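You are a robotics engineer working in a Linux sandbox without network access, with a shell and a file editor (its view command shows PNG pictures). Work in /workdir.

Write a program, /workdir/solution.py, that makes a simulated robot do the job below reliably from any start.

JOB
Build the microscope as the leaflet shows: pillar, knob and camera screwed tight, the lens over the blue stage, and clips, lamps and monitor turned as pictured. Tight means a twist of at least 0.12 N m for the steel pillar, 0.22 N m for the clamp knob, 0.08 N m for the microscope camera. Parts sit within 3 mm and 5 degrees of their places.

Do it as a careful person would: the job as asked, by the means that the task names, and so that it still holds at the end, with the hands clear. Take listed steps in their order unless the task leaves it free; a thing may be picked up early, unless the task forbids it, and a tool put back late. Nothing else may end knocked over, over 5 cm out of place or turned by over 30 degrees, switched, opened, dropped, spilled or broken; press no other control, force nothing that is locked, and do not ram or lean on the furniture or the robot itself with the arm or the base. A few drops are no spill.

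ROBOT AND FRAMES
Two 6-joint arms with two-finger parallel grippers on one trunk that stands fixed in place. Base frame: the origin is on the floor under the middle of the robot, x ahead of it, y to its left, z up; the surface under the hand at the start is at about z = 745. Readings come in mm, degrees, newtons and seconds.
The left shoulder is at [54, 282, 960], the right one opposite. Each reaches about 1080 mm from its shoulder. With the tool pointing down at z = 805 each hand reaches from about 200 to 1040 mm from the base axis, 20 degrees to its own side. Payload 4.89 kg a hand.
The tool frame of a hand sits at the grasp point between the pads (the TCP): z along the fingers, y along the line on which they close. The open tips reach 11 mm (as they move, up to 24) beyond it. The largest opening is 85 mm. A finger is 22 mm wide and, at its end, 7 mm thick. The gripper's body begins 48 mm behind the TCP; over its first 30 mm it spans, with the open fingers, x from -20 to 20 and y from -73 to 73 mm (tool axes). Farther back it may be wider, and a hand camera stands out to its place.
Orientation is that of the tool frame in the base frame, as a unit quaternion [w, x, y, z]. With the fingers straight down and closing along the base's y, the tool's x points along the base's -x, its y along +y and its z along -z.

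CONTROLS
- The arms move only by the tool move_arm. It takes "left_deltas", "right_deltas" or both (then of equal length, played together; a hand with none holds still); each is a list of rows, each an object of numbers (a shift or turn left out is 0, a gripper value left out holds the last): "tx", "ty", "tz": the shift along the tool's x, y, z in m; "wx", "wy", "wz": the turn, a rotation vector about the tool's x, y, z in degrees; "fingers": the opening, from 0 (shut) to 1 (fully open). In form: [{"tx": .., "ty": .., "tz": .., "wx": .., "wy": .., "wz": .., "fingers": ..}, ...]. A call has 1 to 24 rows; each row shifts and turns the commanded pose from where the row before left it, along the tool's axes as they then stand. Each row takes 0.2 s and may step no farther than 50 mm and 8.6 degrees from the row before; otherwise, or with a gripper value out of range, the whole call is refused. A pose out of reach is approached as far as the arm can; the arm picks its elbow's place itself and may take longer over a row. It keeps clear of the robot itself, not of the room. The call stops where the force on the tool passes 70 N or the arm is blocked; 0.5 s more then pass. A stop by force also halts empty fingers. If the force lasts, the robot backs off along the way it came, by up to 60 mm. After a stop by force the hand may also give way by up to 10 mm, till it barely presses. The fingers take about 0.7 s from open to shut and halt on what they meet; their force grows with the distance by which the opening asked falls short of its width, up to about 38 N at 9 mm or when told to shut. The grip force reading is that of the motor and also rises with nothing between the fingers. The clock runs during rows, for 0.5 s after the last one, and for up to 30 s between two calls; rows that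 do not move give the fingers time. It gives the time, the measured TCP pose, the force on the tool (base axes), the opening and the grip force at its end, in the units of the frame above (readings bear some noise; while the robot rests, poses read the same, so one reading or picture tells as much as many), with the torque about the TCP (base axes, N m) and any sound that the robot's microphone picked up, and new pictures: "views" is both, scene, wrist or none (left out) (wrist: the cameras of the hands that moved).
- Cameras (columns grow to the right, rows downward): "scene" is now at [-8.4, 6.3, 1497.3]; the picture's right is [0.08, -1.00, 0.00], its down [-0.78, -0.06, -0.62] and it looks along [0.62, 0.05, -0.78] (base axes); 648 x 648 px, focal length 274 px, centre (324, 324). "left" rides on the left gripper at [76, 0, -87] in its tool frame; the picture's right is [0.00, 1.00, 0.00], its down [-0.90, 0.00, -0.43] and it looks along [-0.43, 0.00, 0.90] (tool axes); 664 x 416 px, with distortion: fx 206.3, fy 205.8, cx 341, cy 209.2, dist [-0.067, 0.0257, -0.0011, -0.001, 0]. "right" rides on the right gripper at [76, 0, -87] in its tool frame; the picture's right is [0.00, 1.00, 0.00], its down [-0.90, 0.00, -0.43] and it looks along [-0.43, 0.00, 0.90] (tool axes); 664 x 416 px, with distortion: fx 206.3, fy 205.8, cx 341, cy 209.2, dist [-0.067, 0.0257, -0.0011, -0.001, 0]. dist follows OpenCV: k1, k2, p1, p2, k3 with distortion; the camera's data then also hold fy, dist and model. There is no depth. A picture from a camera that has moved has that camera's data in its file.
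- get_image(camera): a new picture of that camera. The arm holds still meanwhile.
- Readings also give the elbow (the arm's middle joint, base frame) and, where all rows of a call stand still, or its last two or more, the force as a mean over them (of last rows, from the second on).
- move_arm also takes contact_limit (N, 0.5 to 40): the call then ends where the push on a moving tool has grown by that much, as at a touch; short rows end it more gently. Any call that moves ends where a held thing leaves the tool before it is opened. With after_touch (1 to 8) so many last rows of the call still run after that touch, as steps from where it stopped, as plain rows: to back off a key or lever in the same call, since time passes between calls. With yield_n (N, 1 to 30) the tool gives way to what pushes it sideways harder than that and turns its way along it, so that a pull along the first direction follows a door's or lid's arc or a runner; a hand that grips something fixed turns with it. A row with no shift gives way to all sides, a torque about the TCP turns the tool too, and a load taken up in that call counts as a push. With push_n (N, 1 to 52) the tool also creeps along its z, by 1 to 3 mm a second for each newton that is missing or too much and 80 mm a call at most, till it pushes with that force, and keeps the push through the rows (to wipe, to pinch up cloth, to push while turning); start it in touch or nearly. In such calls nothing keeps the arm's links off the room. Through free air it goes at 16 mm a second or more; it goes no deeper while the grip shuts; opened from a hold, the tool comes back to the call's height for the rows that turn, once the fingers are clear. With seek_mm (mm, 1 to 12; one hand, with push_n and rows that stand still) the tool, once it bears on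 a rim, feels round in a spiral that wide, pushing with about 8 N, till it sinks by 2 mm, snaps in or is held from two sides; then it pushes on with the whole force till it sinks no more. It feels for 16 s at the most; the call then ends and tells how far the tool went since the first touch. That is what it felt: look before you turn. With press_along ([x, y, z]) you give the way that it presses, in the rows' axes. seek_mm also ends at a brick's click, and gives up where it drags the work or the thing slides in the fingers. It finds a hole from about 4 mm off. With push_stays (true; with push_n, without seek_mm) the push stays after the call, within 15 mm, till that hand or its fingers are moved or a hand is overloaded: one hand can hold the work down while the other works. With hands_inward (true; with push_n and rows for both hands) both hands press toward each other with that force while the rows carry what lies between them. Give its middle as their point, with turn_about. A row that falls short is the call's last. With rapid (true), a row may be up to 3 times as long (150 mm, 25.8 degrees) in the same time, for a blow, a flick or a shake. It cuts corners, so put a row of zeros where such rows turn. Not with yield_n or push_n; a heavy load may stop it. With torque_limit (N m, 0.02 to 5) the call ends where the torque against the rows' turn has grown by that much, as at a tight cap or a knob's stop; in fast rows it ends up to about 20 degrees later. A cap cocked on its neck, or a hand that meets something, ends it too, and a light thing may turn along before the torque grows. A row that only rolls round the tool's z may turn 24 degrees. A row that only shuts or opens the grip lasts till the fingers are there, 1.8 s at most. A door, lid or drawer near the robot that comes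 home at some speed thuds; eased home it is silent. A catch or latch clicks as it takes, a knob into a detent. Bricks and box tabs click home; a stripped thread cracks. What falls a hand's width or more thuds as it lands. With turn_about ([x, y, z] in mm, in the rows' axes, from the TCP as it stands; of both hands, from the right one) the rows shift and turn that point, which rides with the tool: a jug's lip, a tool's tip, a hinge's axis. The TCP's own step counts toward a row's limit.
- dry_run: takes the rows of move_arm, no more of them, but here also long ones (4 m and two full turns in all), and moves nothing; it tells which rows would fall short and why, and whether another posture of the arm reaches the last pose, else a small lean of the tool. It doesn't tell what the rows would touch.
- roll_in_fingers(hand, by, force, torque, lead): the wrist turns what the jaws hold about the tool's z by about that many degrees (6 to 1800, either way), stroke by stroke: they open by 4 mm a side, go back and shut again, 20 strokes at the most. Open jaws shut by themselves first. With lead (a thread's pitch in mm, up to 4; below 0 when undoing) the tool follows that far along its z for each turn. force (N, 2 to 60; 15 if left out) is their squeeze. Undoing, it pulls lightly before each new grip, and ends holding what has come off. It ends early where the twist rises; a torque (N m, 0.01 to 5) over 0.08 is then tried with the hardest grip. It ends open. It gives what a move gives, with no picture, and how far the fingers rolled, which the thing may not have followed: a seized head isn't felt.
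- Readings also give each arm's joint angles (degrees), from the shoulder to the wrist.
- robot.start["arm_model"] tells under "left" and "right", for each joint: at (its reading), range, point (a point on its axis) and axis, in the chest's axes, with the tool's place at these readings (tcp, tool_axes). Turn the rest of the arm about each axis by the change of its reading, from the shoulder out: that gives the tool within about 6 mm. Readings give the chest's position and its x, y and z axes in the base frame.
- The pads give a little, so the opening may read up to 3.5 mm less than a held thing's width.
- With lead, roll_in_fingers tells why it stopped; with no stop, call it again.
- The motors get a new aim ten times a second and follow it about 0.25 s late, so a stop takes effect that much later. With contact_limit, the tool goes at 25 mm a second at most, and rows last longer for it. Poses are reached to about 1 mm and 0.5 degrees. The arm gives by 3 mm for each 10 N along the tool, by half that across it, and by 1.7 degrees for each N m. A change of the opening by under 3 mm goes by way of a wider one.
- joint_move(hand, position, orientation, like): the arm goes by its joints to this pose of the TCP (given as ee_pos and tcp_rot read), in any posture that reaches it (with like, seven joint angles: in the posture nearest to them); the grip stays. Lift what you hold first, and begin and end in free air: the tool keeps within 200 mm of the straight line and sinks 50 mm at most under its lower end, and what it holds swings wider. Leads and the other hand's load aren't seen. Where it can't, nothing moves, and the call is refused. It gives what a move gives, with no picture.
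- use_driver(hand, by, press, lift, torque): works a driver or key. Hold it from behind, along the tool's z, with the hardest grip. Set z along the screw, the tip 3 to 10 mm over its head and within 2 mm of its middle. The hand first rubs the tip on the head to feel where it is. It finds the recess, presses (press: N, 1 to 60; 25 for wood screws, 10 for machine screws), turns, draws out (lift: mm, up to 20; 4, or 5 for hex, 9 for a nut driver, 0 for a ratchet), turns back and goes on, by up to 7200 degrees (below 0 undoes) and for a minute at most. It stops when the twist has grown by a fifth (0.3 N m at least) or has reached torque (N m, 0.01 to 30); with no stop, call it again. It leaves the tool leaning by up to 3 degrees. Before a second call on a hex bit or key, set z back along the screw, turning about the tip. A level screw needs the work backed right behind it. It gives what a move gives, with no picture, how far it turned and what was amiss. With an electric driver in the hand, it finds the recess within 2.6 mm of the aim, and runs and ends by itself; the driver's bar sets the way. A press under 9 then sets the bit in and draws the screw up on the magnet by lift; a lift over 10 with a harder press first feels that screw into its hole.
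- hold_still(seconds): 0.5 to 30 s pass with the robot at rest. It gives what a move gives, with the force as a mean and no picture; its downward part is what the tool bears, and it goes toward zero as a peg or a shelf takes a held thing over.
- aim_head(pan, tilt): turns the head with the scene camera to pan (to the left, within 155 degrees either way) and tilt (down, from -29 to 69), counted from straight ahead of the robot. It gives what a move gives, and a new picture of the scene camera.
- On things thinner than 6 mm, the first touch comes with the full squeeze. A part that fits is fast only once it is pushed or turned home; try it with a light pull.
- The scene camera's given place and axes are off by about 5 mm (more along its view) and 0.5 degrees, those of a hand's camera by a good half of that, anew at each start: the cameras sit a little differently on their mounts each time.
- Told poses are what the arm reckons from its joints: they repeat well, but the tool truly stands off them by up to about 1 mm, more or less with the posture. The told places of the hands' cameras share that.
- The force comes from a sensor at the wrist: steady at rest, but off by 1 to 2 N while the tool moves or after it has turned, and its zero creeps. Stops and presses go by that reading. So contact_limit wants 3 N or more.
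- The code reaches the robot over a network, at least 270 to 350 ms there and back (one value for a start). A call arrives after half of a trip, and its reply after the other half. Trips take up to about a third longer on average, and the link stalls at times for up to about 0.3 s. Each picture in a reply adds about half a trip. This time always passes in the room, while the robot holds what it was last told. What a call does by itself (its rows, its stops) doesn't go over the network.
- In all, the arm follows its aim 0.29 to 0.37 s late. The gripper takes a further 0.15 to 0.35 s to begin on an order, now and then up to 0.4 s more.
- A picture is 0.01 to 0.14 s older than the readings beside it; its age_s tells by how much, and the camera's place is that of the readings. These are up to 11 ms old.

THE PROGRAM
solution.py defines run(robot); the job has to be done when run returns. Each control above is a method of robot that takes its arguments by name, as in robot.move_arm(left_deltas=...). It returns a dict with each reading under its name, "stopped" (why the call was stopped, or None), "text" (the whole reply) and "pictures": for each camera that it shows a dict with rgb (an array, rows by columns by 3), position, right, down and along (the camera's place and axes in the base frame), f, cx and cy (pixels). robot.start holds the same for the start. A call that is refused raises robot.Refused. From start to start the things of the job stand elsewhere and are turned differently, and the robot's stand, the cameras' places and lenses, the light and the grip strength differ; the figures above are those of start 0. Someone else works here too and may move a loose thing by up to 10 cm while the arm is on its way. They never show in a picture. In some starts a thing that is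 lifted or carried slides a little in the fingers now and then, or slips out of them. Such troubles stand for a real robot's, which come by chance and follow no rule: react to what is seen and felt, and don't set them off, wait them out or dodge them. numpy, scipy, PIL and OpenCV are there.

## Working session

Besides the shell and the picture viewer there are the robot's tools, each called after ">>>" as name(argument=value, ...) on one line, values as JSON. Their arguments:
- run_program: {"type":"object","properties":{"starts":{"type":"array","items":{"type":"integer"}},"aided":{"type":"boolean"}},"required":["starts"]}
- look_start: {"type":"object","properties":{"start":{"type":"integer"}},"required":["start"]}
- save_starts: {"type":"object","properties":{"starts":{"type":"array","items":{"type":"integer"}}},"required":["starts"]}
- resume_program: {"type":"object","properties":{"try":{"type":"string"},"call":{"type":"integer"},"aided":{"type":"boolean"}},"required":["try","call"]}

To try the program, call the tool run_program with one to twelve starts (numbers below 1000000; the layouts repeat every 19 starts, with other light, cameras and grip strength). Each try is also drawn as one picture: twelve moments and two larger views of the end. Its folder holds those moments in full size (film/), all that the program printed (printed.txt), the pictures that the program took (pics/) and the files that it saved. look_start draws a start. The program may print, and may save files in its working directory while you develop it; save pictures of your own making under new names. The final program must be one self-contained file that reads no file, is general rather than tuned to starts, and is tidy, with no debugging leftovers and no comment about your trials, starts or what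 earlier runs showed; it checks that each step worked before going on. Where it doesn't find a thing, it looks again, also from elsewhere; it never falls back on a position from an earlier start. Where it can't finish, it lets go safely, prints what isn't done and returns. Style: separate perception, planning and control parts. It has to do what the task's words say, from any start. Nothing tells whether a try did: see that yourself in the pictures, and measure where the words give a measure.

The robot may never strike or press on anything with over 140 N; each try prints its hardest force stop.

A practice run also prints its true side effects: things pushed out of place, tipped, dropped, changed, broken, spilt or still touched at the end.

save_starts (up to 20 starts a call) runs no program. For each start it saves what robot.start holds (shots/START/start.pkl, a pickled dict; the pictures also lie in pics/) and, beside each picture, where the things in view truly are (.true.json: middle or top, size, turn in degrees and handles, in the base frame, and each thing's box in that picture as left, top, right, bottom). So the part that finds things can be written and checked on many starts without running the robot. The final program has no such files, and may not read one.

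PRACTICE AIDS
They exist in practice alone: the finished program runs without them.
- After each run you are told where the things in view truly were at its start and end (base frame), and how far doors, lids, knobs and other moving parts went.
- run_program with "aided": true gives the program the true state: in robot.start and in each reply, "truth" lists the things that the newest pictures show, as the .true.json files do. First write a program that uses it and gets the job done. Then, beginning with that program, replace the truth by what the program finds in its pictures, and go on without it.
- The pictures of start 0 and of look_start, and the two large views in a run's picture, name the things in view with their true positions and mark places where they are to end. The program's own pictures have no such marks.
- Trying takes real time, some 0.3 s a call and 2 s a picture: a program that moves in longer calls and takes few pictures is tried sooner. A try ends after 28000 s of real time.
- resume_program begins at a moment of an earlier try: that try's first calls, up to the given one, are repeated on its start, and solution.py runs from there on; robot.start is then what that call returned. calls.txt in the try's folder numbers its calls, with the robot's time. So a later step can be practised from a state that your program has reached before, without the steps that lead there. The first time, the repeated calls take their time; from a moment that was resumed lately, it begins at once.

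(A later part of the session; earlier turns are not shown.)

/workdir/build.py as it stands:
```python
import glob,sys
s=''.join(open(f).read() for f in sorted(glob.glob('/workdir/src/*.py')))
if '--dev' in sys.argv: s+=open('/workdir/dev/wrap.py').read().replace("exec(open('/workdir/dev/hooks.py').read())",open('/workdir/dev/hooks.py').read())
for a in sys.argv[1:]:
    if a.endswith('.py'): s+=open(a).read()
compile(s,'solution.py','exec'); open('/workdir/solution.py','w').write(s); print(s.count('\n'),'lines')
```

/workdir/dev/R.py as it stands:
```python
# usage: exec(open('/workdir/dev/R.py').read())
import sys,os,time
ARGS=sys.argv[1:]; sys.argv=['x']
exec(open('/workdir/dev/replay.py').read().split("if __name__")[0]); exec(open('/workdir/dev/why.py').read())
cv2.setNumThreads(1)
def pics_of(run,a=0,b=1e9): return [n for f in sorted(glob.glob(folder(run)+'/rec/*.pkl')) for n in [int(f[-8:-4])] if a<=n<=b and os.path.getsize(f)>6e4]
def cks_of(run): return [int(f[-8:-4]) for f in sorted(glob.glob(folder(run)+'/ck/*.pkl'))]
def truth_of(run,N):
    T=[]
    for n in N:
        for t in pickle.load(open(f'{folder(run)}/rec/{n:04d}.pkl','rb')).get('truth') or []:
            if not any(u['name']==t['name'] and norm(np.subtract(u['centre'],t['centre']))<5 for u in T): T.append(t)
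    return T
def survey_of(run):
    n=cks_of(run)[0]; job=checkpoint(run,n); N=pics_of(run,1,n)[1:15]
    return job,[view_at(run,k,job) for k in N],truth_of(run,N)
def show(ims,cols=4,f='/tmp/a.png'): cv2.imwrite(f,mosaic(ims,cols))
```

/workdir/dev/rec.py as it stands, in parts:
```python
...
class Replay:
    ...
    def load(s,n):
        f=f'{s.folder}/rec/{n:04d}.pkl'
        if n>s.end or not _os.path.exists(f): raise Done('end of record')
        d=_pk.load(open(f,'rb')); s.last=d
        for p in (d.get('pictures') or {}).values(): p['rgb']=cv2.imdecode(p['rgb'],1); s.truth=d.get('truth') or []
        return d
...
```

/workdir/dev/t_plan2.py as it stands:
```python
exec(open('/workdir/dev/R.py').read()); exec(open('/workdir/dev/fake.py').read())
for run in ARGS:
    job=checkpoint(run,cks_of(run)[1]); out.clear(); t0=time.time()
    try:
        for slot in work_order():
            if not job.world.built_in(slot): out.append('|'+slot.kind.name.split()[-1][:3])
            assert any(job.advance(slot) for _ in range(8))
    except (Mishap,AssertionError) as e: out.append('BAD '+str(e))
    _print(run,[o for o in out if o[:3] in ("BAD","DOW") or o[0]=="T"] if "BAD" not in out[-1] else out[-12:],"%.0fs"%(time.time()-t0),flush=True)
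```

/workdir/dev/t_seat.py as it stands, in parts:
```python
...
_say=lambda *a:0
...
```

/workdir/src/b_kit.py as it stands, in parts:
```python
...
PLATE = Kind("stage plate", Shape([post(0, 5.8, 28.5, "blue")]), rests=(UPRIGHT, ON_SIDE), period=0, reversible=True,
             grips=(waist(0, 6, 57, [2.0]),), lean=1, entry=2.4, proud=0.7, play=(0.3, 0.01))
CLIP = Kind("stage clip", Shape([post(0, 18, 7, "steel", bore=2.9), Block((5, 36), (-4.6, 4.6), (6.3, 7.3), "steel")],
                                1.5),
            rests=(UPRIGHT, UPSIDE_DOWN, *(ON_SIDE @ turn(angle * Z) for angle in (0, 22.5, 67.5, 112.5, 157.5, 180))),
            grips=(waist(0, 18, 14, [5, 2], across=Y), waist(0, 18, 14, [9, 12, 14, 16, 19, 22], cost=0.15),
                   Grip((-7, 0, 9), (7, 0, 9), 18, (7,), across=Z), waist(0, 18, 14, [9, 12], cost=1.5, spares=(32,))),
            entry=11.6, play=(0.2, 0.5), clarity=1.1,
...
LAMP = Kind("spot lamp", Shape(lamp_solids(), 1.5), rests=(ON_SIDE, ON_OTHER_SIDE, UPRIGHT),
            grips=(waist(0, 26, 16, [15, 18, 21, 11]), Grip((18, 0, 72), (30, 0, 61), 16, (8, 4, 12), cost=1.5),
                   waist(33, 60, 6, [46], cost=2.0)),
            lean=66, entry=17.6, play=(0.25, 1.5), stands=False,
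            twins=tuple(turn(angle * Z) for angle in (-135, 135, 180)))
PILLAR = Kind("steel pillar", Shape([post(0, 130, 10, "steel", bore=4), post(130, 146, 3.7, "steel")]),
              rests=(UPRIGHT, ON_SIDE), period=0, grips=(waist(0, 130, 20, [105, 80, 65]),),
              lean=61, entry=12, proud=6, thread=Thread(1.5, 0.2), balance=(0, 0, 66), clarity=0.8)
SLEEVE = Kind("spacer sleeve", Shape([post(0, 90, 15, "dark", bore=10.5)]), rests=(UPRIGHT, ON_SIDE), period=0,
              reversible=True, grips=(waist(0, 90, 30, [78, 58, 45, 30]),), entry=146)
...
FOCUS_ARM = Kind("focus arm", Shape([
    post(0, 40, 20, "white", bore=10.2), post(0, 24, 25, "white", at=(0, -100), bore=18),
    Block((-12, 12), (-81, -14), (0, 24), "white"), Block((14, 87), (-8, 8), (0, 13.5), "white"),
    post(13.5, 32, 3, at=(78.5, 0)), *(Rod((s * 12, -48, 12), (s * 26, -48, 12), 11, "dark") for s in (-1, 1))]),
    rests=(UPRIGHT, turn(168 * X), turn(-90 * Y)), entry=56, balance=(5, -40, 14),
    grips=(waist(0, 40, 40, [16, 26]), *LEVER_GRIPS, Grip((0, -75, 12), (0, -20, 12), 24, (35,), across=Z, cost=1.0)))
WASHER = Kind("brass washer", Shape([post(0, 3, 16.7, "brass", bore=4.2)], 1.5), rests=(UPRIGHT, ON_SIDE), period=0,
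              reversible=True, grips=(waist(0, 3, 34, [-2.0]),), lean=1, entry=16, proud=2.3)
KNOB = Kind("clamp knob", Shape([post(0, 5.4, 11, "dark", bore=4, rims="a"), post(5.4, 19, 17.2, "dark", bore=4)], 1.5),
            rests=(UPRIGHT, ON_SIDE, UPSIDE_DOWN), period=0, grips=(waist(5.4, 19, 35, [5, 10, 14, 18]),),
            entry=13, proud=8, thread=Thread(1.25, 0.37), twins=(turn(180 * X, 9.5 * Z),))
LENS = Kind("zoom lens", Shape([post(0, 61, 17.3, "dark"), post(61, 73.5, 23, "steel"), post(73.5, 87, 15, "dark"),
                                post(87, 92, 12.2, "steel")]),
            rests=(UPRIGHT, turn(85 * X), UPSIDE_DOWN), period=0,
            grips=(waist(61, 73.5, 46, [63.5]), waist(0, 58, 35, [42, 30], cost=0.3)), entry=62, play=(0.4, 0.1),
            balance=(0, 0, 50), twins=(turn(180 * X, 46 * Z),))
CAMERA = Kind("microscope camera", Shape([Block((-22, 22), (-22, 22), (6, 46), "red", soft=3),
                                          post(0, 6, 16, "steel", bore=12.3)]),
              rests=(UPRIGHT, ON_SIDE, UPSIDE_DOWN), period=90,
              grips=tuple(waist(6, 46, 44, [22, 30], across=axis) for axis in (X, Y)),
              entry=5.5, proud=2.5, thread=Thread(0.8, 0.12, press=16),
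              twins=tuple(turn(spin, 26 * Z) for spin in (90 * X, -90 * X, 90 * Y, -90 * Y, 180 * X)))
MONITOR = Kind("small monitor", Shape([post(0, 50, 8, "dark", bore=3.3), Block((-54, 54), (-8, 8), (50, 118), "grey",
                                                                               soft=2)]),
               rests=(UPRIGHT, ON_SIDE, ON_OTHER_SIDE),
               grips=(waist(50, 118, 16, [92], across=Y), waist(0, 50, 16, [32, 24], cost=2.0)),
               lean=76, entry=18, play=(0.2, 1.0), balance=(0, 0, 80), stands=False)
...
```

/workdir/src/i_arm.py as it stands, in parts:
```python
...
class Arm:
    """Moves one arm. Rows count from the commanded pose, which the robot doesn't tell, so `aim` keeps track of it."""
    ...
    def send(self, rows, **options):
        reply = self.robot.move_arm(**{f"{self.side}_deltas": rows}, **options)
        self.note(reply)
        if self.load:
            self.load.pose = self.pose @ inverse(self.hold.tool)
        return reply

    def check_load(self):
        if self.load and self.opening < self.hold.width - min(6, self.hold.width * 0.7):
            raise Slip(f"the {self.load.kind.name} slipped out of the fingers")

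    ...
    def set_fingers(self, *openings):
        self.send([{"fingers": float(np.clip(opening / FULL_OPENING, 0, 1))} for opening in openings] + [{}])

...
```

```bash
cd /workdir && export OMP_NUM_THREADS=1 && cat > dev/e5.py <<'E'

# practice only: lets go of chosen parts in mid-carry
_DROPS={85:[PILLAR,KNOB],87:[MONITOR,WASHER],76:[FOCUS_ARM,LENS],88:[WASHER,MONITOR,PLATE],90:[PILLAR,LENS,LAMP],78:[FOCUS_ARM,KNOB,CLIP],79:[SLEEVE,CAMERA,MONITOR],113:[WASHER,PILLAR,CAMERA]}
try: _no=int(_os.getcwd().split('start')[-1])
except ValueError: _no=0
_drops=list(_DROPS.get(_no,[])); _rng=np.random.default_rng(_no); _follow=Arm.follow
def _xfollow(arm,poses,**k):
    if arm.load and arm.load.kind in _drops and _sys._getframe(2).f_code.co_name=='go':
        _drops.remove(arm.load.kind); n=int(_rng.uniform(0,0.7)*len(poses))
        _follow(arm,poses[:n+1],**k); _say('!! DROP',arm.load.kind.name,arm.load.middle)
        arm.set_fingers(arm.hold.width+6); arm.set_fingers(arm.hold.width-12); arm.send([{}]*2); arm.check_load()
    return _follow(arm,poses,**k)
Arm.follow=_xfollow
E
python3 build.py --dev dev/e5.py && grep -h "getcwd\|cwd" -r runs/021_start61/printed.txt; timeout 500 python3 dev/t_plan2.py 21_61 21_70 2>&1 | tail -5 | cut -c1-300; cat dev/t_seat.py | head -20
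```

```text
2684 lines
21_61 ['DOWN90'] 19s
21_70 ['T-29', 'T-75', 'DOWN90', 'DOWN0'] 17s
exec(open('/workdir/dev/R.py').read())
_say=lambda *a:0
import copy
res={}
for run in ARGS:
    L=[l for l in open(folder(run)+'/trace.txt') if ' seated ' in l]
    for l in L:
        n=int(l.split()[0]); c=max(k for k in cks_of(run) if k<n)
        if n>660 or n-c>10: continue
        job=checkpoint(run,c); w=job.world; slot=list(work_order())[job._n-1]; th=w.built_in(slot)
        N=pics_of(run,c+1,n); V=[view_at(run,k,job) for k in N]
        if th is None or not V: continue
        w.track_seated(th,V); T=[t for t in truth_of(run,N) if t['name'].endswith(th.kind.name) and norm(th.middle-t['centre'])<6]
        res.setdefault((th.kind.name,bool(T)),[]).append(int(100*th.score))
        i=LEAFLET_STEPS.index(slot)
        if i<12 and T and not w.built_in(LEAFLET_STEPS[i+1]):
            s=LEAFLET_STEPS[i+1]; g=thing_of(s.kind,w.seat(s)); g.slot=s; w.things.append(g); w.track_seated(g,V)
            res.setdefault((g.kind.name,False),[]).append(int(100*g.score))
for k in sorted(res): r=sorted(res[k]); _print(k,r[:6] if k[1] else r[-6:],len(r))
```

```bash
cd /workdir && export OMP_NUM_THREADS=1 && timeout 500 python3 dev/t_seat.py 21_74 2>&1 | tail -22 | cut -c1-100; grep -n "getcwd" dev/*.py | cut -c1-120; ls runs/021_start61 | head -20
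```

```text
('brass washer', False) [9, 9] 2
('brass washer', True) [67] 1
('clamp knob', False) [4] 1
('focus arm', False) [7] 1
('focus arm', True) [59, 60] 2
('spacer sleeve', False) [11, 20] 2
('spacer sleeve', True) [58] 1
('spot lamp', False) [3, 3, 6] 3
('spot lamp', True) [59, 63, 63, 63, 64, 64] 6
('stage clip', False) [7, 7] 2
('stage clip', True) [49, 49, 49, 50, 52] 5
('stage plate', True) [63] 1
('steel pillar', False) [5, 6, 8] 3
('steel pillar', True) [37, 46] 2
dev/e1.py:2:    print(os.getcwd(), os.listdir('.'))
dev/e5.py:4:try: _no=int(_os.getcwd().split('start')[-1])
dev/hooks.py:1:_log=open('trace.txt','w') if _os.path.basename(_os.getcwd())!='workdir' else _sys.stdout
calls.txt
ck
film
film.png
pics
printed.txt
rec
replies.txt
solution.py
trace.txt
```

```bash
cd /workdir && ls runs/002*; head -c 300 runs/002*/printed.txt; head -c 300 runs/003*/printed.txt; ls -la --time-style=full-iso runs/021_start61/rec | sed -n '4p;$p'
```

```text
pics
/workdir/runs/003_start0 ['.link', 'solution.py', 'printed.txt', 'pics']
[{'name': 'microscope base', 'centre': [422.0, 20.0, 764.0], 'size': [170.0, 206.0, 39.0], 'yaw': 95.0, 'tilt': 0, 'foot_top_z': [745.0, 784.0]}, {'name': 'stage plate', 'centre': [370.0, 370.0, 766.0], 'size': [58.0, 58.0, 6.0-rw-r--r-- 1 agent agent 1279099 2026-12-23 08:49:20.325308095 +0000 0000.pkl
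-rw-r--r-- 1 agent agent    5468 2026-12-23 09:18:31.836202841 +0000 0812.pklhead: cannot open 'runs/002*/printed.txt' for reading: No such file or directory
```

>>> run_program(starts=[85,87,76,88,90,78,79,113], aided=true)

```text
start 85: the program ran to its end; ended at 2632 s after 923 calls; force stops 0; side effects: none; picture: runs/023_start85/film.png
truly, at the start (base frame, mm): microscope base middle [557.0, 7.0, 764.0], turned -93.0 degrees; stage plate middle [515.0, 303.0, 766.0], turned -94.0 degrees; stage clip middle [646.0, 444.0, 754.0], turned -40.0 degrees; spot lamp middle [602.0, 254.0, 763.0], turned -164.0 degrees; stage clip middle [417.0, 248.0, 754.0], turned -148.0 degrees; spot lamp middle [466.0, 422.0, 753.0], turned 179.0 degrees; spacer sleeve middle [720.0, -269.0, 790.0], turned 18.0 degrees; focus arm middle [438.0, -294.0, 775.0], turned -155.0 degrees; brass washer middle [506.0, 198.0, 764.0], turned -94.0 degrees; zoom lens middle [570.0, -433.0, 791.0], turned -52.0 degrees; small monitor middle [713.0, 242.0, 814.0], turned -94.0 degrees; steel pillar middle [632.0, -163.0, 828.0], turned -89.0 degrees; clamp knob middle [551.0, -183.0, 764.0], turned -12.0 degrees; microscope camera middle [795.0, -259.0, 768.0], turned 120.0 degrees; parts board middle [536.0, -250.0, 756.0], turned -89.0 degrees; peg board middle [603.0, 241.0, 759.0], turned -94.0 degrees
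truly, at the end (base frame, mm): microscope base middle [557.0, 7.0, 764.0], turned -93.0 degrees; stage plate middle [533.0, 7.0, 767.0], turned -123.0 degrees; stage clip middle [531.0, -29.0, 773.0], turned 88.0 degrees; spot lamp middle [573.0, -48.0, 803.0], turned 125.0 degrees; stage clip middle [535.0, 45.0, 773.0], turned -94.0 degrees; spot lamp middle [578.0, 59.0, 803.0], turned -130.0 degrees; spacer sleeve middle [632.0, 3.0, 817.0], turned 48.0 degrees; focus arm middle [579.0, -25.0, 881.0], turned -93.0 degrees; brass washer middle [633.0, 3.0, 903.0], turned -115.0 degrees; zoom lens middle [533.0, 8.0, 870.0], turned -35.0 degrees; small monitor middle [629.0, -76.0, 935.0], turned -93.0 degrees; clamp knob middle [633.0, 3.0, 914.0], turned -57.0 degrees; microscope camera middle [533.0, 8.0, 934.0], turned 119.0 degrees; parts board middle [536.0, -250.0, 756.0], turned -89.0 degrees; peg board middle [603.0, 241.0, 759.0], turned -94.0 degrees
END calls 924 pictures 175 real 2228 cpu 173 mem 295

start 87: the program ran to its end; ended at 2924 s after 1016 calls; force stops 0; side effects: none; picture: runs/023_start87/film.png
truly, at the start (base frame, mm): microscope base middle [540.0, -24.0, 764.0], turned -106.0 degrees; stage plate middle [440.0, 345.0, 766.0], turned -95.0 degrees; stage clip middle [585.0, 118.0, 754.0], turned -19.0 degrees; spot lamp middle [334.0, 366.0, 753.0], turned -2.0 degrees; stage clip middle [392.0, 133.0, 754.0], turned 122.0 degrees; spot lamp middle [534.0, 332.0, 763.0], turned -123.0 degrees; spacer sleeve middle [761.0, -301.0, 759.0], turned -91.0 degrees; focus arm middle [515.0, -333.0, 775.0], turned -91.0 degrees; brass washer middle [430.0, 240.0, 764.0], turned -95.0 degrees; zoom lens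 middle [764.0, -412.0, 766.0], turned -111.0 degrees; small monitor middle [637.0, 281.0, 814.0], turned -95.0 degrees; steel pillar middle [660.0, -206.0, 828.0], turned -91.0 degrees; clamp knob middle [353.0, -276.0, 754.0], turned 58.0 degrees; microscope camera middle [630.0, -280.0, 778.0], turned -161.0 degrees; peg board middle [527.0, 281.0, 759.0], turned -95.0 degrees; parts board middle [560.0, -289.0, 756.0], turned -91.0 degrees
truly, at the end (base frame, mm): microscope base middle [540.0, -25.0, 764.0], turned -106.0 degrees; stage plate middle [517.0, -18.0, 767.0], turned -140.0 degrees; stage clip middle [507.0, -54.0, 773.0], turned 74.0 degrees; spot lamp middle [543.0, -82.0, 803.0], turned 113.0 degrees; stage clip middle [527.0, 18.0, 773.0], turned -106.0 degrees; spot lamp middle [573.0, 22.0, 803.0], turned -143.0 degrees; spacer sleeve middle [613.0, -46.0, 817.0], turned -31.0 degrees; focus arm middle [555.0, -61.0, 882.0], turned -106.0 degrees; brass washer middle [613.0, -46.0, 903.0], turned -104.0 degrees; zoom lens middle [518.0, -19.0, 870.0], turned -77.0 degrees; small monitor middle [592.0, -121.0, 935.0], turned -106.0 degrees; steel pillar middle [613.0, -46.0, 845.0], turned -76.0 degrees; clamp knob middle [613.0, -46.0, 914.0], turned 45.0 degrees; microscope camera middle [517.0, -19.0, 935.0], turned -165.0 degrees; peg board middle [527.0, 281.0, 759.0], turned -95.0 degrees; parts board middle [560.0, -289.0, 756.0], turned -91.0 degrees
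END calls 1017 pictures 188 real 2387 cpu 177 mem 294

start 76: the program ran to its end; ended at 2991 s after 1046 calls; force stops 0; side effects: none; picture: runs/023_start76/film.png
truly, at the start (base frame, mm): microscope base middle [422.0, 20.0, 764.0], turned 95.0 degrees; stage plate middle [370.0, 370.0, 766.0], turned -90.0 degrees; stage clip middle [394.0, 164.0, 754.0], turned -58.0 degrees; spot lamp middle [375.0, 480.0, 753.0], turned -110.0 degrees; stage clip middle [531.0, 511.0, 754.0], turned 78.0 degrees; spot lamp middle [434.0, 430.0, 762.0], turned -109.0 degrees; spacer sleeve middle [749.0, -256.0, 790.0], turned 70.0 degrees; focus arm middle [432.0, -298.0, 775.0], turned 33.0 degrees; brass washer middle [370.0, 265.0, 764.0], turned -90.0 degrees; zoom lens middle [601.0, 50.0, 791.0], turned 62.0 degrees; small monitor middle [572.0, 325.0, 814.0], turned -90.0 degrees; steel pillar middle [560.0, -140.0, 828.0], turned -90.0 degrees; clamp knob middle [306.0, -240.0, 754.0], turned 84.0 degrees; microscope camera middle [647.0, -199.0, 767.0], turned 100.0 degrees; parts board middle [463.0, -225.0, 756.0], turned -90.0 degrees; peg board middle [462.0, 315.0, 759.0], turned -90.0 degrees
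truly, at the end (base frame, mm): microscope base middle [422.0, 20.0, 764.0], turned 95.0 degrees; stage plate middle [446.0, 22.0, 767.0], turned -140.0 degrees; stage clip middle [449.0, -15.0, 773.0], turned 96.0 degrees; spot lamp middle [408.0, -35.0, 803.0], turned 58.0 degrees; stage clip middle [442.0, 60.0, 773.0], turned -84.0 degrees; spot lamp middle [399.0, 73.0, 803.0], turned -45.0 degrees; spacer sleeve middle [347.0, 13.0, 817.0], turned 114.0 degrees; focus arm middle [395.0, 49.0, 882.0], turned 95.0 degrees; brass washer middle [346.0, 13.0, 903.0], turned -134.0 degrees; zoom lens middle [445.0, 22.0, 870.0], turned 21.0 degrees; small monitor middle [339.0, 91.0, 935.0], turned 95.0 degrees; steel pillar middle [346.0, 13.0, 845.0], turned -64.0 degrees; clamp knob middle [346.0, 13.0, 914.0], turned 88.0 degrees; microscope camera middle [445.0, 22.0, 935.0], turned -144.0 degrees; parts board middle [463.0, -225.0, 756.0], turned -90.0 degrees; peg board middle [462.0, 315.0, 759.0], turned -90.0 degrees
END calls 1047 pictures 191 real 2460 cpu 192 mem 295

start 88: the program ran to its end; ended at 2571 s after 877 calls; force stops 0; side effects: none; picture: runs/023_start88/film.png
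truly, at the start (base frame, mm): microscope base middle [503.0, 40.0, 764.0], turned -1.0 degrees; stage plate middle [347.0, 365.0, 766.0], turned -94.0 degrees; stage clip middle [326.0, 109.0, 754.0], turned -72.0 degrees; spot lamp middle [346.0, 466.0, 753.0], turned 32.0 degrees; stage clip middle [502.0, 505.0, 754.0], turned 123.0 degrees; spot lamp middle [431.0, 445.0, 760.0], turned 171.0 degrees; spacer sleeve middle [296.0, -97.0, 790.0], turned -21.0 degrees; focus arm middle [408.0, -270.0, 775.0], turned -19.0 degrees; brass washer middle [340.0, 261.0, 764.0], turned -94.0 degrees; zoom lens middle [599.0, -260.0, 801.0], turned 144.0 degrees; small monitor middle [545.0, 308.0, 814.0], turned -94.0 degrees; steel pillar middle [569.0, -137.0, 828.0], turned -92.0 degrees; clamp knob middle [420.0, -419.0, 754.0], turned -141.0 degrees; microscope camera middle [479.0, -108.0, 778.0], turned -86.0 degrees; microscope leaflet middle [756.0, 28.0, 878.0], turned -90.0 degrees; peg board middle [435.0, 305.0, 759.0], turned -94.0 degrees
truly, at the end (base frame, mm): microscope base middle [503.0, 40.0, 764.0], turned -1.0 degrees; stage plate middle [503.0, 17.0, 767.0], turned -118.0 degrees; stage clip middle [465.0, 17.0, 773.0], turned -2.0 degrees; spot lamp middle [449.0, 60.0, 803.0], turned -39.0 degrees; stage clip middle [540.0, 15.0, 773.0], turned 179.0 degrees; spot lamp middle [557.0, 58.0, 803.0], turned -143.0 degrees; spacer sleeve middle [505.0, 116.0, 817.0], turned -12.0 degrees; focus arm middle [534.0, 64.0, 882.0], turned -1.0 degrees; brass washer middle [505.0, 117.0, 903.0], turned -109.0 degrees; zoom lens middle [502.0, 17.0, 870.0], turned 140.0 degrees; small monitor middle [582.0, 115.0, 935.0], turned -1.0 degrees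; clamp knob middle [505.0, 116.0, 914.0], turned -121.0 degrees; microscope camera middle [502.0, 17.0, 935.0], turned -105.0 degrees; parts board middle [469.0, -219.0, 756.0], turned -92.0 degrees; peg board middle [435.0, 305.0, 759.0], turned -94.0 degrees
END calls 878 pictures 160 real 2138 cpu 154 mem 300

start 90: the program ran to its end; ended at 3477 s after 1171 calls; force stops 0; side effects: none; picture: runs/023_start90/film.png
truly, at the start (base frame, mm): microscope base middle [513.0, -78.0, 764.0], turned 173.0 degrees; stage plate middle [370.0, 270.0, 766.0], turned -90.0 degrees; stage clip middle [466.0, 88.0, 756.0], turned 77.0 degrees; spot lamp middle [281.0, 95.0, 753.0], turned -100.0 degrees; stage clip middle [711.0, 238.0, 754.0], turned -115.0 degrees; spot lamp middle [482.0, 169.0, 763.0], turned 41.0 degrees; spacer sleeve middle [359.0, -221.0, 800.0], turned -59.0 degrees; focus arm middle [395.0, -427.0, 775.0], turned -143.0 degrees; brass washer middle [370.0, 165.0, 764.0], turned -90.0 degrees; zoom lens middle [648.0, -386.0, 791.0], turned 28.0 degrees; small monitor middle [572.0, 225.0, 814.0], turned -90.0 degrees; steel pillar middle [560.0, -240.0, 828.0], turned -90.0 degrees; clamp knob middle [331.0, 19.0, 754.0], turned 62.0 degrees; microscope camera middle [328.0, -97.0, 768.0], turned -86.0 degrees; microscope leaflet middle [770.0, -49.0, 878.0], turned -91.0 degrees; peg board middle [463.0, 215.0, 759.0], turned -90.0 degrees
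truly, at the end (base frame, mm): microscope base middle [513.0, -78.0, 764.0], turned 173.0 degrees; stage plate middle [517.0, -54.0, 767.0], turned -121.0 degrees; stage clip middle [479.0, -49.0, 773.0], turned -7.0 degrees; spot lamp middle [457.0, -89.0, 803.0], turned 30.0 degrees; stage clip middle [553.0, -58.0, 773.0], turned 173.0 degrees; spot lamp middle [564.0, -103.0, 803.0], turned 135.0 degrees; spacer sleeve middle [504.0, -153.0, 817.0], turned -60.0 degrees; focus arm middle [479.0, -98.0, 881.0], turned 173.0 degrees; brass washer middle [503.0, -154.0, 903.0], turned -105.0 degrees; zoom lens middle [515.0, -54.0, 870.0], turned 31.0 degrees; small monitor middle [426.0, -144.0, 935.0], turned 173.0 degrees; steel pillar middle [503.0, -153.0, 845.0], turned -153.0 degrees; clamp knob middle [503.0, -153.0, 914.0], turned 30.0 degrees; microscope camera middle [515.0, -54.0, 934.0], turned -110.0 degrees; parts board middle [463.0, -325.0, 756.0], turned -90.0 degrees; peg board middle [462.0, 215.0, 759.0], turned -90.0 degrees
END calls 1172 pictures 224 real 2901 cpu 413 mem 322

start 78: the program ran to its end; ended at 3263 s after 1151 calls; force stops 0; side effects: none; picture: runs/023_start78/film.png
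truly, at the start (base frame, mm): microscope base middle [531.0, 68.0, 764.0], turned -77.0 degrees; stage plate middle [461.0, 371.0, 766.0], turned -92.0 degrees; stage clip middle [609.0, 495.0, 754.0], turned -41.0 degrees; spot lamp middle [541.0, 287.0, 763.0], turned 72.0 degrees; stage clip middle [449.0, 212.0, 764.0], turned 21.0 degrees; spot lamp middle [366.0, 242.0, 753.0], turned -2.0 degrees; spacer sleeve middle [714.0, 102.0, 790.0], turned 167.0 degrees; focus arm middle [516.0, -318.0, 775.0], turned -72.0 degrees; brass washer middle [458.0, 266.0, 764.0], turned -92.0 degrees; zoom lens middle [538.0, -108.0, 801.0], turned -120.0 degrees; small monitor middle [662.0, 320.0, 814.0], turned -92.0 degrees; steel pillar middle [659.0, -126.0, 828.0], turned -91.0 degrees; clamp knob middle [748.0, -247.0, 754.0], turned -106.0 degrees; microscope camera middle [379.0, -144.0, 768.0], turned 83.0 degrees; peg board middle [552.0, 313.0, 759.0], turned -92.0 degrees; parts board middle [559.0, -209.0, 756.0], turned -91.0 degrees
truly, at the end (base frame, mm): microscope base middle [531.0, 68.0, 764.0], turned -77.0 degrees; stage plate middle [508.0, 62.0, 767.0], turned -134.0 degrees; stage clip middle [499.0, 99.0, 773.0], turned -77.0 degrees; spot lamp middle [561.0, 20.0, 803.0], turned 140.0 degrees; stage clip middle [516.0, 26.0, 773.0], turned 102.0 degrees; spot lamp middle [537.0, 125.0, 803.0], turned -115.0 degrees; spacer sleeve middle [605.0, 85.0, 817.0], turned 162.0 degrees; focus arm middle [561.0, 45.0, 882.0], turned -78.0 degrees; brass washer middle [605.0, 85.0, 903.0], turned -111.0 degrees; zoom lens middle [508.0, 64.0, 870.0], turned 133.0 degrees; small monitor middle [621.0, 9.0, 935.0], turned -78.0 degrees; steel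 pillar middle [605.0, 85.0, 845.0], turned -71.0 degrees; clamp knob middle [605.0, 85.0, 914.0], turned -108.0 degrees; microscope camera middle [508.0, 64.0, 935.0], turned 60.0 degrees; parts board middle [559.0, -209.0, 756.0], turned -91.0 degrees; peg board middle [552.0, 313.0, 759.0], turned -92.0 degrees
END calls 1152 pictures 211 real 2727 cpu 250 mem 297

start 79: the program ran to its end; ended at 3482 s after 1234 calls; force stops 0; side effects: none; picture: runs/023_start79/film.png
truly, at the start (base frame, mm): microscope base middle [592.0, 87.0, 764.0], turned -92.0 degrees; stage plate middle [470.0, 420.0, 766.0], turned -90.0 degrees; stage clip middle [759.0, 329.0, 754.0], turned -46.0 degrees; spot lamp middle [365.0, 326.0, 753.0], turned -5.0 degrees; stage clip middle [474.0, 222.0, 754.0], turned -83.0 degrees; spot lamp middle [576.0, 533.0, 753.0], turned 143.0 degrees; spacer sleeve middle [416.0, -99.0, 800.0], turned -129.0 degrees; focus arm middle [404.0, -262.0, 775.0], turned -71.0 degrees; brass washer middle [470.0, 315.0, 764.0], turned -90.0 degrees; zoom lens middle [770.0, -336.0, 791.0], turned -62.0 degrees; small monitor middle [672.0, 375.0, 814.0], turned -90.0 degrees; steel pillar middle [629.0, -132.0, 828.0], turned -90.0 degrees; clamp knob middle [447.0, 7.0, 754.0], turned 16.0 degrees; microscope camera middle [545.0, -296.0, 778.0], turned -178.0 degrees; parts board middle [532.0, -217.0, 756.0], turned -90.0 degrees; peg board middle [563.0, 365.0, 759.0], turned -90.0 degrees
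truly, at the end (base frame, mm): microscope base middle [592.0, 87.0, 764.0], turned -92.0 degrees; stage plate middle [567.0, 88.0, 767.0], turned -131.0 degrees; stage clip middle [566.0, 50.0, 773.0], turned 89.0 degrees; spot lamp middle [612.0, 140.0, 803.0], turned -129.0 degrees; stage clip middle [569.0, 125.0, 773.0], turned -93.0 degrees; spot lamp middle [608.0, 33.0, 803.0], turned 125.0 degrees; spacer sleeve middle [667.0, 84.0, 817.0], turned 155.0 degrees; focus arm middle [614.0, 57.0, 882.0], turned -93.0 degrees; brass washer middle [668.0, 84.0, 903.0], turned -119.0 degrees; zoom lens middle [569.0, 90.0, 870.0], turned -46.0 degrees; small monitor middle [710.0, 520.0, 753.0], turned -150.0 degrees; clamp knob middle [667.0, 84.0, 914.0], turned -16.0 degrees; microscope camera middle [568.0, 90.0, 934.0], turned -165.0 degrees; parts board middle [532.0, -217.0, 756.0], turned -90.0 degrees; peg board middle [562.0, 365.0, 759.0], turned -90.0 degrees
Not done: the small monitor is not in its place.
END calls 1235 pictures 207 real 2857 cpu 291 mem 300

start 113: the program ran to its end; ended at 2833 s after 988 calls; force stops 0; side effects: none; picture: runs/023_start113/film.png
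truly, at the start (base frame, mm): microscope base middle [615.0, -44.0, 764.0], turned -56.0 degrees; stage plate middle [478.0, 277.0, 766.0], turned -90.0 degrees; stage clip middle [605.0, 311.0, 764.0], turned -101.0 degrees; spot lamp middle [393.0, 264.0, 753.0], turned -62.0 degrees; stage clip middle [489.0, 411.0, 754.0], turned 79.0 degrees; spot lamp middle [392.0, 168.0, 753.0], turned 176.0 degrees; spacer sleeve middle [481.0, -231.0, 800.0], turned 170.0 degrees; focus arm middle [465.0, -416.0, 775.0], turned -101.0 degrees; brass washer middle [478.0, 172.0, 764.0], turned -90.0 degrees; zoom lens middle [612.0, -509.0, 791.0], turned 105.0 degrees; small monitor middle [680.0, 233.0, 814.0], turned -90.0 degrees; steel pillar middle [641.0, -226.0, 828.0], turned -87.0 degrees; clamp knob middle [436.0, 50.0, 754.0], turned 91.0 degrees; microscope camera middle [676.0, -379.0, 778.0], turned 149.0 degrees; parts board middle [549.0, -316.0, 756.0], turned -87.0 degrees; peg board middle [570.0, 222.0, 759.0], turned -90.0 degrees
truly, at the end (base frame, mm): microscope base middle [615.0, -43.0, 764.0], turned -56.0 degrees; stage plate middle [596.0, -57.0, 767.0], turned -126.0 degrees; stage clip middle [616.0, -88.0, 773.0], turned 124.0 degrees; spot lamp middle [661.0, -77.0, 803.0], turned 161.0 degrees; stage clip middle [574.0, -25.0, 773.0], turned -56.0 degrees; spot lamp middle [601.0, 12.0, 803.0], turned -92.0 degrees; spacer sleeve middle [678.0, -1.0, 817.0], turned -166.0 degrees; focus arm middle [652.0, -55.0, 882.0], turned -56.0 degrees; brass washer middle [679.0, -1.0, 903.0], turned -95.0 degrees; zoom lens middle [596.0, -56.0, 870.0], turned 130.0 degrees; small monitor middle [722.0, -65.0, 935.0], turned -56.0 degrees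; clamp knob middle [678.0, -1.0, 914.0], turned 63.0 degrees; microscope camera middle [596.0, -56.0, 935.0], turned 156.0 degrees; parts board middle [549.0, -316.0, 756.0], turned -87.0 degrees; peg board middle [570.0, 222.0, 759.0], turned -90.0 degrees
END calls 989 pictures 186 real 2360 cpu 167 mem 295
```

```bash
cd /workdir; ls; ls runs | tail -20; grep -n "!!\|DROP" runs/023_start79/trace.txt | cut -c1-220 | tail -40
```

```text
build.py
data
dev
pics
runs
shots
solution.py
src
start0
tab.py
020_start84
020_start92
020_start94
021_start103
021_start61
021_start64
021_start67
021_start70
021_start72
021_start74
021_start82
022_start97
023_start113
023_start76
023_start78
023_start79
023_start85
023_start87
023_start88
023_start90
53: 206 !! Mishap: the spot lamp slid in the fingers.
108: 408 !! DROP spacer sleeve [ 529.4  -16.9 1008.2]
109: 411 !! Mishap: the spacer sleeve slipped out of the fingers.
203: 722 !! DROP microscope camera [ 545.8 -295.3  814.8]
204: 725 !! Mishap: the microscope camera slipped out of the fingers.
231: 831 !! DROP small monitor [668.4 175.  997. ]
232: 834 !! Mishap: the small monitor slipped out of the fingers.
276: 896 !! Mishap: the small monitor slid in the fingers.
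762:1234 !! Not done: the small monitor is not in its place.
763:1234 !! END calls 1235 pictures 207 real 2857 cpu 291 mem 300
```

```bash
cd /workdir; wc -l src/*; cat src/l_*.py
```

```text
   296 src/a_geometry.py
   213 src/b_kit.py
   215 src/c_fit.py
   178 src/d_search.py
   394 src/e_world.py
    73 src/f_kinematics.py
   109 src/g_paths.py
   247 src/h_holds.py
   161 src/i_arm.py
   175 src/j_lookout.py
   338 src/k_fitter.py
   170 src/l_job.py
  2569 total


# ======================================================================================
# The job
# ======================================================================================

ATTEMPTS = 16       # actions spent on one step of the leaflet before it is given up
SEAT_SLACK, TILT_SLACK = 2.6, 4.5
MISTURNED = "is not turned as pictured"


def work_order():
    """The leaflet's steps, with a second look at earlier ones wherever the work since may have disturbed them."""
    for count, slot in enumerate(LEAFLET_STEPS):
        if slot.kind is PILLAR:
            yield from (step for step in LEAFLET_STEPS[:count - 1] if step.slack)
        yield slot
        if slot.kind in (KNOB, CAMERA):
            yield from (step for step in LEAFLET_STEPS if step.kind is FOCUS_ARM)


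class Job:
    """Works through the leaflet, and looks at each step's result before it goes on."""

    def __init__(self, robot):
        self.troubles = Mishap, robot.Refused, IndexError, ValueError   # the last two: views with nothing to fit to
        self.lookout = Lookout(robot)
        self.world, self.fitter = self.lookout.world, Fitter(self.lookout)

    def misturn(self, thing):
        """The angle by which a built-in part still has to be turned, if that is more than its slot allows."""
        angle = heading((inverse(thing.pose) @ self.world.seat(thing.slot))[:2, 0])
        return angle if thing.slot.slack and abs(angle) > thing.slot.slack else 0.0

    def sits_well(self, thing, proud=0.0):
        """Whether a part stands upright on its seat, or at most so much above it."""
        off = thing.pose[:3, 3] - self.world.seat(thing.slot)[:3, 3]
        upright = angle_between(thing.pose[:3, 2], Z) < TILT_SLACK + proud
        return upright and max(norm(off[:2]), off[2] - proud) < SEAT_SLACK

    def fault(self, slot):
        thing = self.world.built_in(slot)
        if thing is None:
            return "is not in its place"
        if slot.kind.thread and not thing.tight:
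            return "is not tight"
        return MISTURNED if self.misturn(thing) else None

    def fetch(self, slot):
        """Brings a part for the slot. After repeated mishaps it clears the part's surroundings, or searches anew."""
        for _ in range(2):
            if not self.world.loose(slot.kind):
                self.lookout.survey()
        parts = self.world.loose(slot.kind)
        if not parts:
            raise Impasse(f"no {slot.kind.name} is to be seen")
        thing = max(parts, key=lambda part: (-part.mishaps, part.set_downs, part.score))
        thing.mishaps += 1
        if thing.mishaps % 4:
            self.fitter.bring(thing, slot)
            thing.mishaps = 0
        elif not self.fitter.make_room(thing):
            self.lookout.lose([thing], refuted=[thing])

    def check(self, thing):
        """Looks whether a part sits on its seat; if not, it counts as loose again. Gives the views."""
        kind = thing.kind
        for count in (2, 3):
            views = self.fitter.inspect(thing, count)
            seen = thing.score > (POSSIBLE / 2 if thing.proven else POSSIBLE)
            if seen and self.sits_well(thing, kind.proud * bool(kind.thread and not thing.tight)):
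                thing.proven = True
                return views
        thing.proven = False
        if thing.score > POSSIBLE and thing.tight:
            thing.tight = False
            self.fitter.screw(thing, views, jammed=True)
        elif thing.score > POSSIBLE and len(self.world.carried_by(thing)) == 1:
            thing.slot = None
        else:
            self.lookout.lose(self.world.carried_by(thing), views)
        raise Mishap(f"the {kind.name} was not on its seat")

    def advance(self, slot):
        """Does the next thing that a step of the leaflet needs, and tells whether the step was already done."""
        thing, arm = self.world.built_in(slot), self.lookout.active
        if arm and arm.load:
            arm.load.mishaps += 1
            self.fitter.unload(arm, slot if arm.load.kind is slot.kind and arm.load.mishaps % 5 else None)
        elif thing is None:
            self.fetch(slot)
        else:
            views = self.check(thing)
            if slot.kind.thread and not thing.tight:
                self.fitter.screw(thing, views)
            elif angle := self.misturn(thing):
                lag = np.copysign(slot.slack / 2, angle) * (thing.mishaps % 3)
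                thing.mishaps += 1
                self.fitter.swivel(thing, angle + lag, views)
            else:
                thing.mishaps = 0
                return True
        return False

    def recover(self, mishap, slot):
        """Takes the working hand back into free air, and looks for what it has lost."""
        arm, fallen = self.lookout.active, None
        if isinstance(mishap, Slip):
            fallen, arm.load = arm.load, None
            arm.set_fingers(arm.hold.width + 8)
        if arm:
            arm.travel([shift(z=30) @ arm.aimed if arm.haven is None else arm.haven], 8)
        if fallen:
            seat = self.world.seat(slot)
            if fallen.kind is slot.kind and norm((canonical(fallen.kind, fallen.pose) - seat)[:2, 3]) < 4:
                fallen.slot, fallen.pose = slot, frame(fallen.pose[:3, 0], Z, seat[:3, 3] + fallen.kind.proud * Z)
            else:
                self.lookout.lose([fallen])

    def complete(self, slot, attempts=ATTEMPTS):
        """Works on a step till it is seen to be done, and tells whether it is."""
        trouble = None
        for _ in range(attempts):
            try:
                if trouble:
                    mishap, trouble = trouble, None
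                    self.recover(mishap, slot)
                if self.advance(slot):
                    return True
            except self.troubles as mishap:
                print(f"Mishap: {mishap}.")
                trouble = mishap
            if isinstance(trouble, Impasse):
                break
        return False

    def true_up(self):
        """Goes over the parts that have to point a certain way, till none of them needs another touch."""
        for _ in range(3):
            swivels = [thing.swivels for thing in self.world.assembly]
            for slot in (slot for slot in LEAFLET_STEPS if slot.slack):
                self.complete(slot, ATTEMPTS // 3)
            if swivels == [thing.swivels for thing in self.world.assembly]:
                break

    def withdraw(self):
        """Sets down what is still in a hand, and takes the hand away from the work."""
        arm = self.lookout.active
        for _ in range(3):
            try:
                if arm and arm.load:
                    self.fitter.unload(arm)
                return self.lookout.use(None)
            except self.troubles as mishap:
                print(f"Mishap: {mishap}.")
                arm.load = None if isinstance(mishap, Slip) else arm.load

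    def do(self):
        self.lookout.wake()
        if all(self.complete(slot) or self.fault(slot) == MISTURNED for slot in work_order()):
            self.true_up()
        self.withdraw()
        for slot in LEAFLET_STEPS:
            if self.fault(slot):
                print(f"Not done: the {slot.kind.name} {self.fault(slot)}.")


def run(robot):
    cv2.setNumThreads(1)
    Job(robot).do()
```

```bash
cd /workdir; sed -n 225,330p runs/023_start79/trace.txt | cut -c1-200 | awk 'BEGIN{p=""} {k=$0; sub(/^ *[0-9]+ /,"",k); if (k!=p) print; p=k}' | head -90; cat runs/023_start79/printed.txt | tail -30 | cut -c1-200
```

```text
 809 seated  focus arm sc0.44 tilt0 err[0.2 0.4 0. ] truetilt0 dyaw-0.1 off seat [ 0.6 -0.7 -0.7 -0. -0. -0.6]
 809 ==  small monitor cpu139
 817 examine  small monitor sc0.75 tilt0 err[ 0.7  1.1 -0.5] truetilt0 dyaw0.1
 819 plan left lean0 w16 costs 0.0 0.0 0.0 open 28 28 0.1s
 823 confirm  small monitor sc0.75 tilt0 err[ 0.5  1.1 -0.7] truetilt0 dyaw-0.1 [-0.1 0. -0.3 -0. -0. -0.1]
 828 pinch 16 15.9 [-0.5 -0.3  0.1]
 831 !! DROP small monitor [668.4 175.  997. ]
 834 !! Mishap: the small monitor slipped out of the fingers.
 840   MOVED small monitor [ -42. -171.  -45.] yaw -66.0 tilt 0 96
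 844 stock  small monitor sc0.78 tilt96 err[ 0.5  1.4 -1.5] truetilt96; missing []
 844 ==  small monitor cpu142
 851 examine  small monitor sc0.72 tilt96 err[ 0.7  1.3 -1. ] truetilt96
 851 plan none 0.1s
 851 plan none 0.0s
 851 plan none 0.1s
 851 plan none 0.0s
 851 plan none 0.1s
 851 plan none 0.0s
 851 plan none 0.1s
 851 plan none 0.0s
 851 plan none 0.1s
 851 plan none 0.0s
 851 plan none 0.1s
 851 plan none 0.0s
 851 plan none 7.2s
 853 plan left lean90 w16 costs 3.8 1.1 0.0 open 23 28 0.2s
 857 confirm  small monitor sc0.83 tilt96 err[ 0.9  1.2 -0.9] truetilt96 [ 0.1 -0. 0.1 -0. -0. 0. ]
 862 pinch 16 16.8 [-0.5  0.2  0.5]
 863 set down
 868   MOVED zoom lens [2. 2. 0.] yaw -29.0 tilt 0 0
 868   in hand 0.80 [ 0. -0.1 0.2 -0. -0.1 0. ]
 870   touch 3.3 short [-1.1  1.3  1.8]
 872 ==  small monitor cpu152
 879 examine  small monitor sc0.67 tilt90 err[ 1.1  0.7 -0.5] truetilt90
 881 plan left lean45 w16 costs 5.1 0.0 0.4 open 28 28 0.2s
 886 confirm  small monitor sc0.77 tilt90 err[ 1.3  0.7 -0.4] truetilt90 [0.2 0. 0.1 0. 0. 0. ]
 891 pinch 16 16.8 [0.6 0.5 1.6]
 896   in hand 0.57 [ 11. 0.1 -1.5 0.3 -48.7 -0.7]
 896 !! Mishap: the small monitor slid in the fingers.
 897 ==  small monitor cpu154
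 897 UNLOAD
 898 set down
 903   in hand 0.71 [-0.8 0.1 2.4 -0. 2.4 0.2]
 905   touch 4.3 short [ 0.3  0.6 -0.7]
 907 ==  small monitor cpu155
 914 examine  small monitor sc0.77 tilt90 err[ 0.4  1.6 -0.1] truetilt90
 914 plan none 0.1s
 914 plan none 0.0s
 914 plan none 0.1s
 914 plan none 0.0s
 914 plan none 0.1s
 914 plan none 0.0s
 914 plan none 0.1s
 914 plan none 0.0s
 914 plan none 0.1s
 914 plan none 0.0s
 914 plan none 0.1s
 914 plan none 0.0s
 914 plan none 0.1s
 914 plan none 0.0s
 914 plan none 0.1s
 914 plan none 0.0s
 914 plan none 0.1s
 914 plan none 0.0s
 914 plan none 9.2s
 916 plan left lean90 w16 costs 3.8 0.0 0.0 open 28 28 0.1s
 921 confirm  small monitor sc0.81 tilt90 err[ 0.6  1.6 -0.2] truetilt90 [ 0.1 0. -0.1 -0. -0. -0. ]
 926 pinch 16 16.8 [0.3 0.2 0.2]
 927 set down
 930   in hand 0.77 [ 0.1 0.1 -0.1 -0.6 -0.2 0. ]
 932   touch 2.8 short [ 0.1 -0.3  1.7]
 934 ==  small monitor cpu166
 941 examine  small monitor sc0.76 tilt90 err[ 0.7  0.6 -0.2] truetilt90
 941 plan none 0.1s
 941 plan none 0.0s
 941 plan none 0.1s
 941 plan none 0.0s
Not done: the small monitor is not in its place.
END calls 1235 pictures 207 real 2857 cpu 291 mem 300
```

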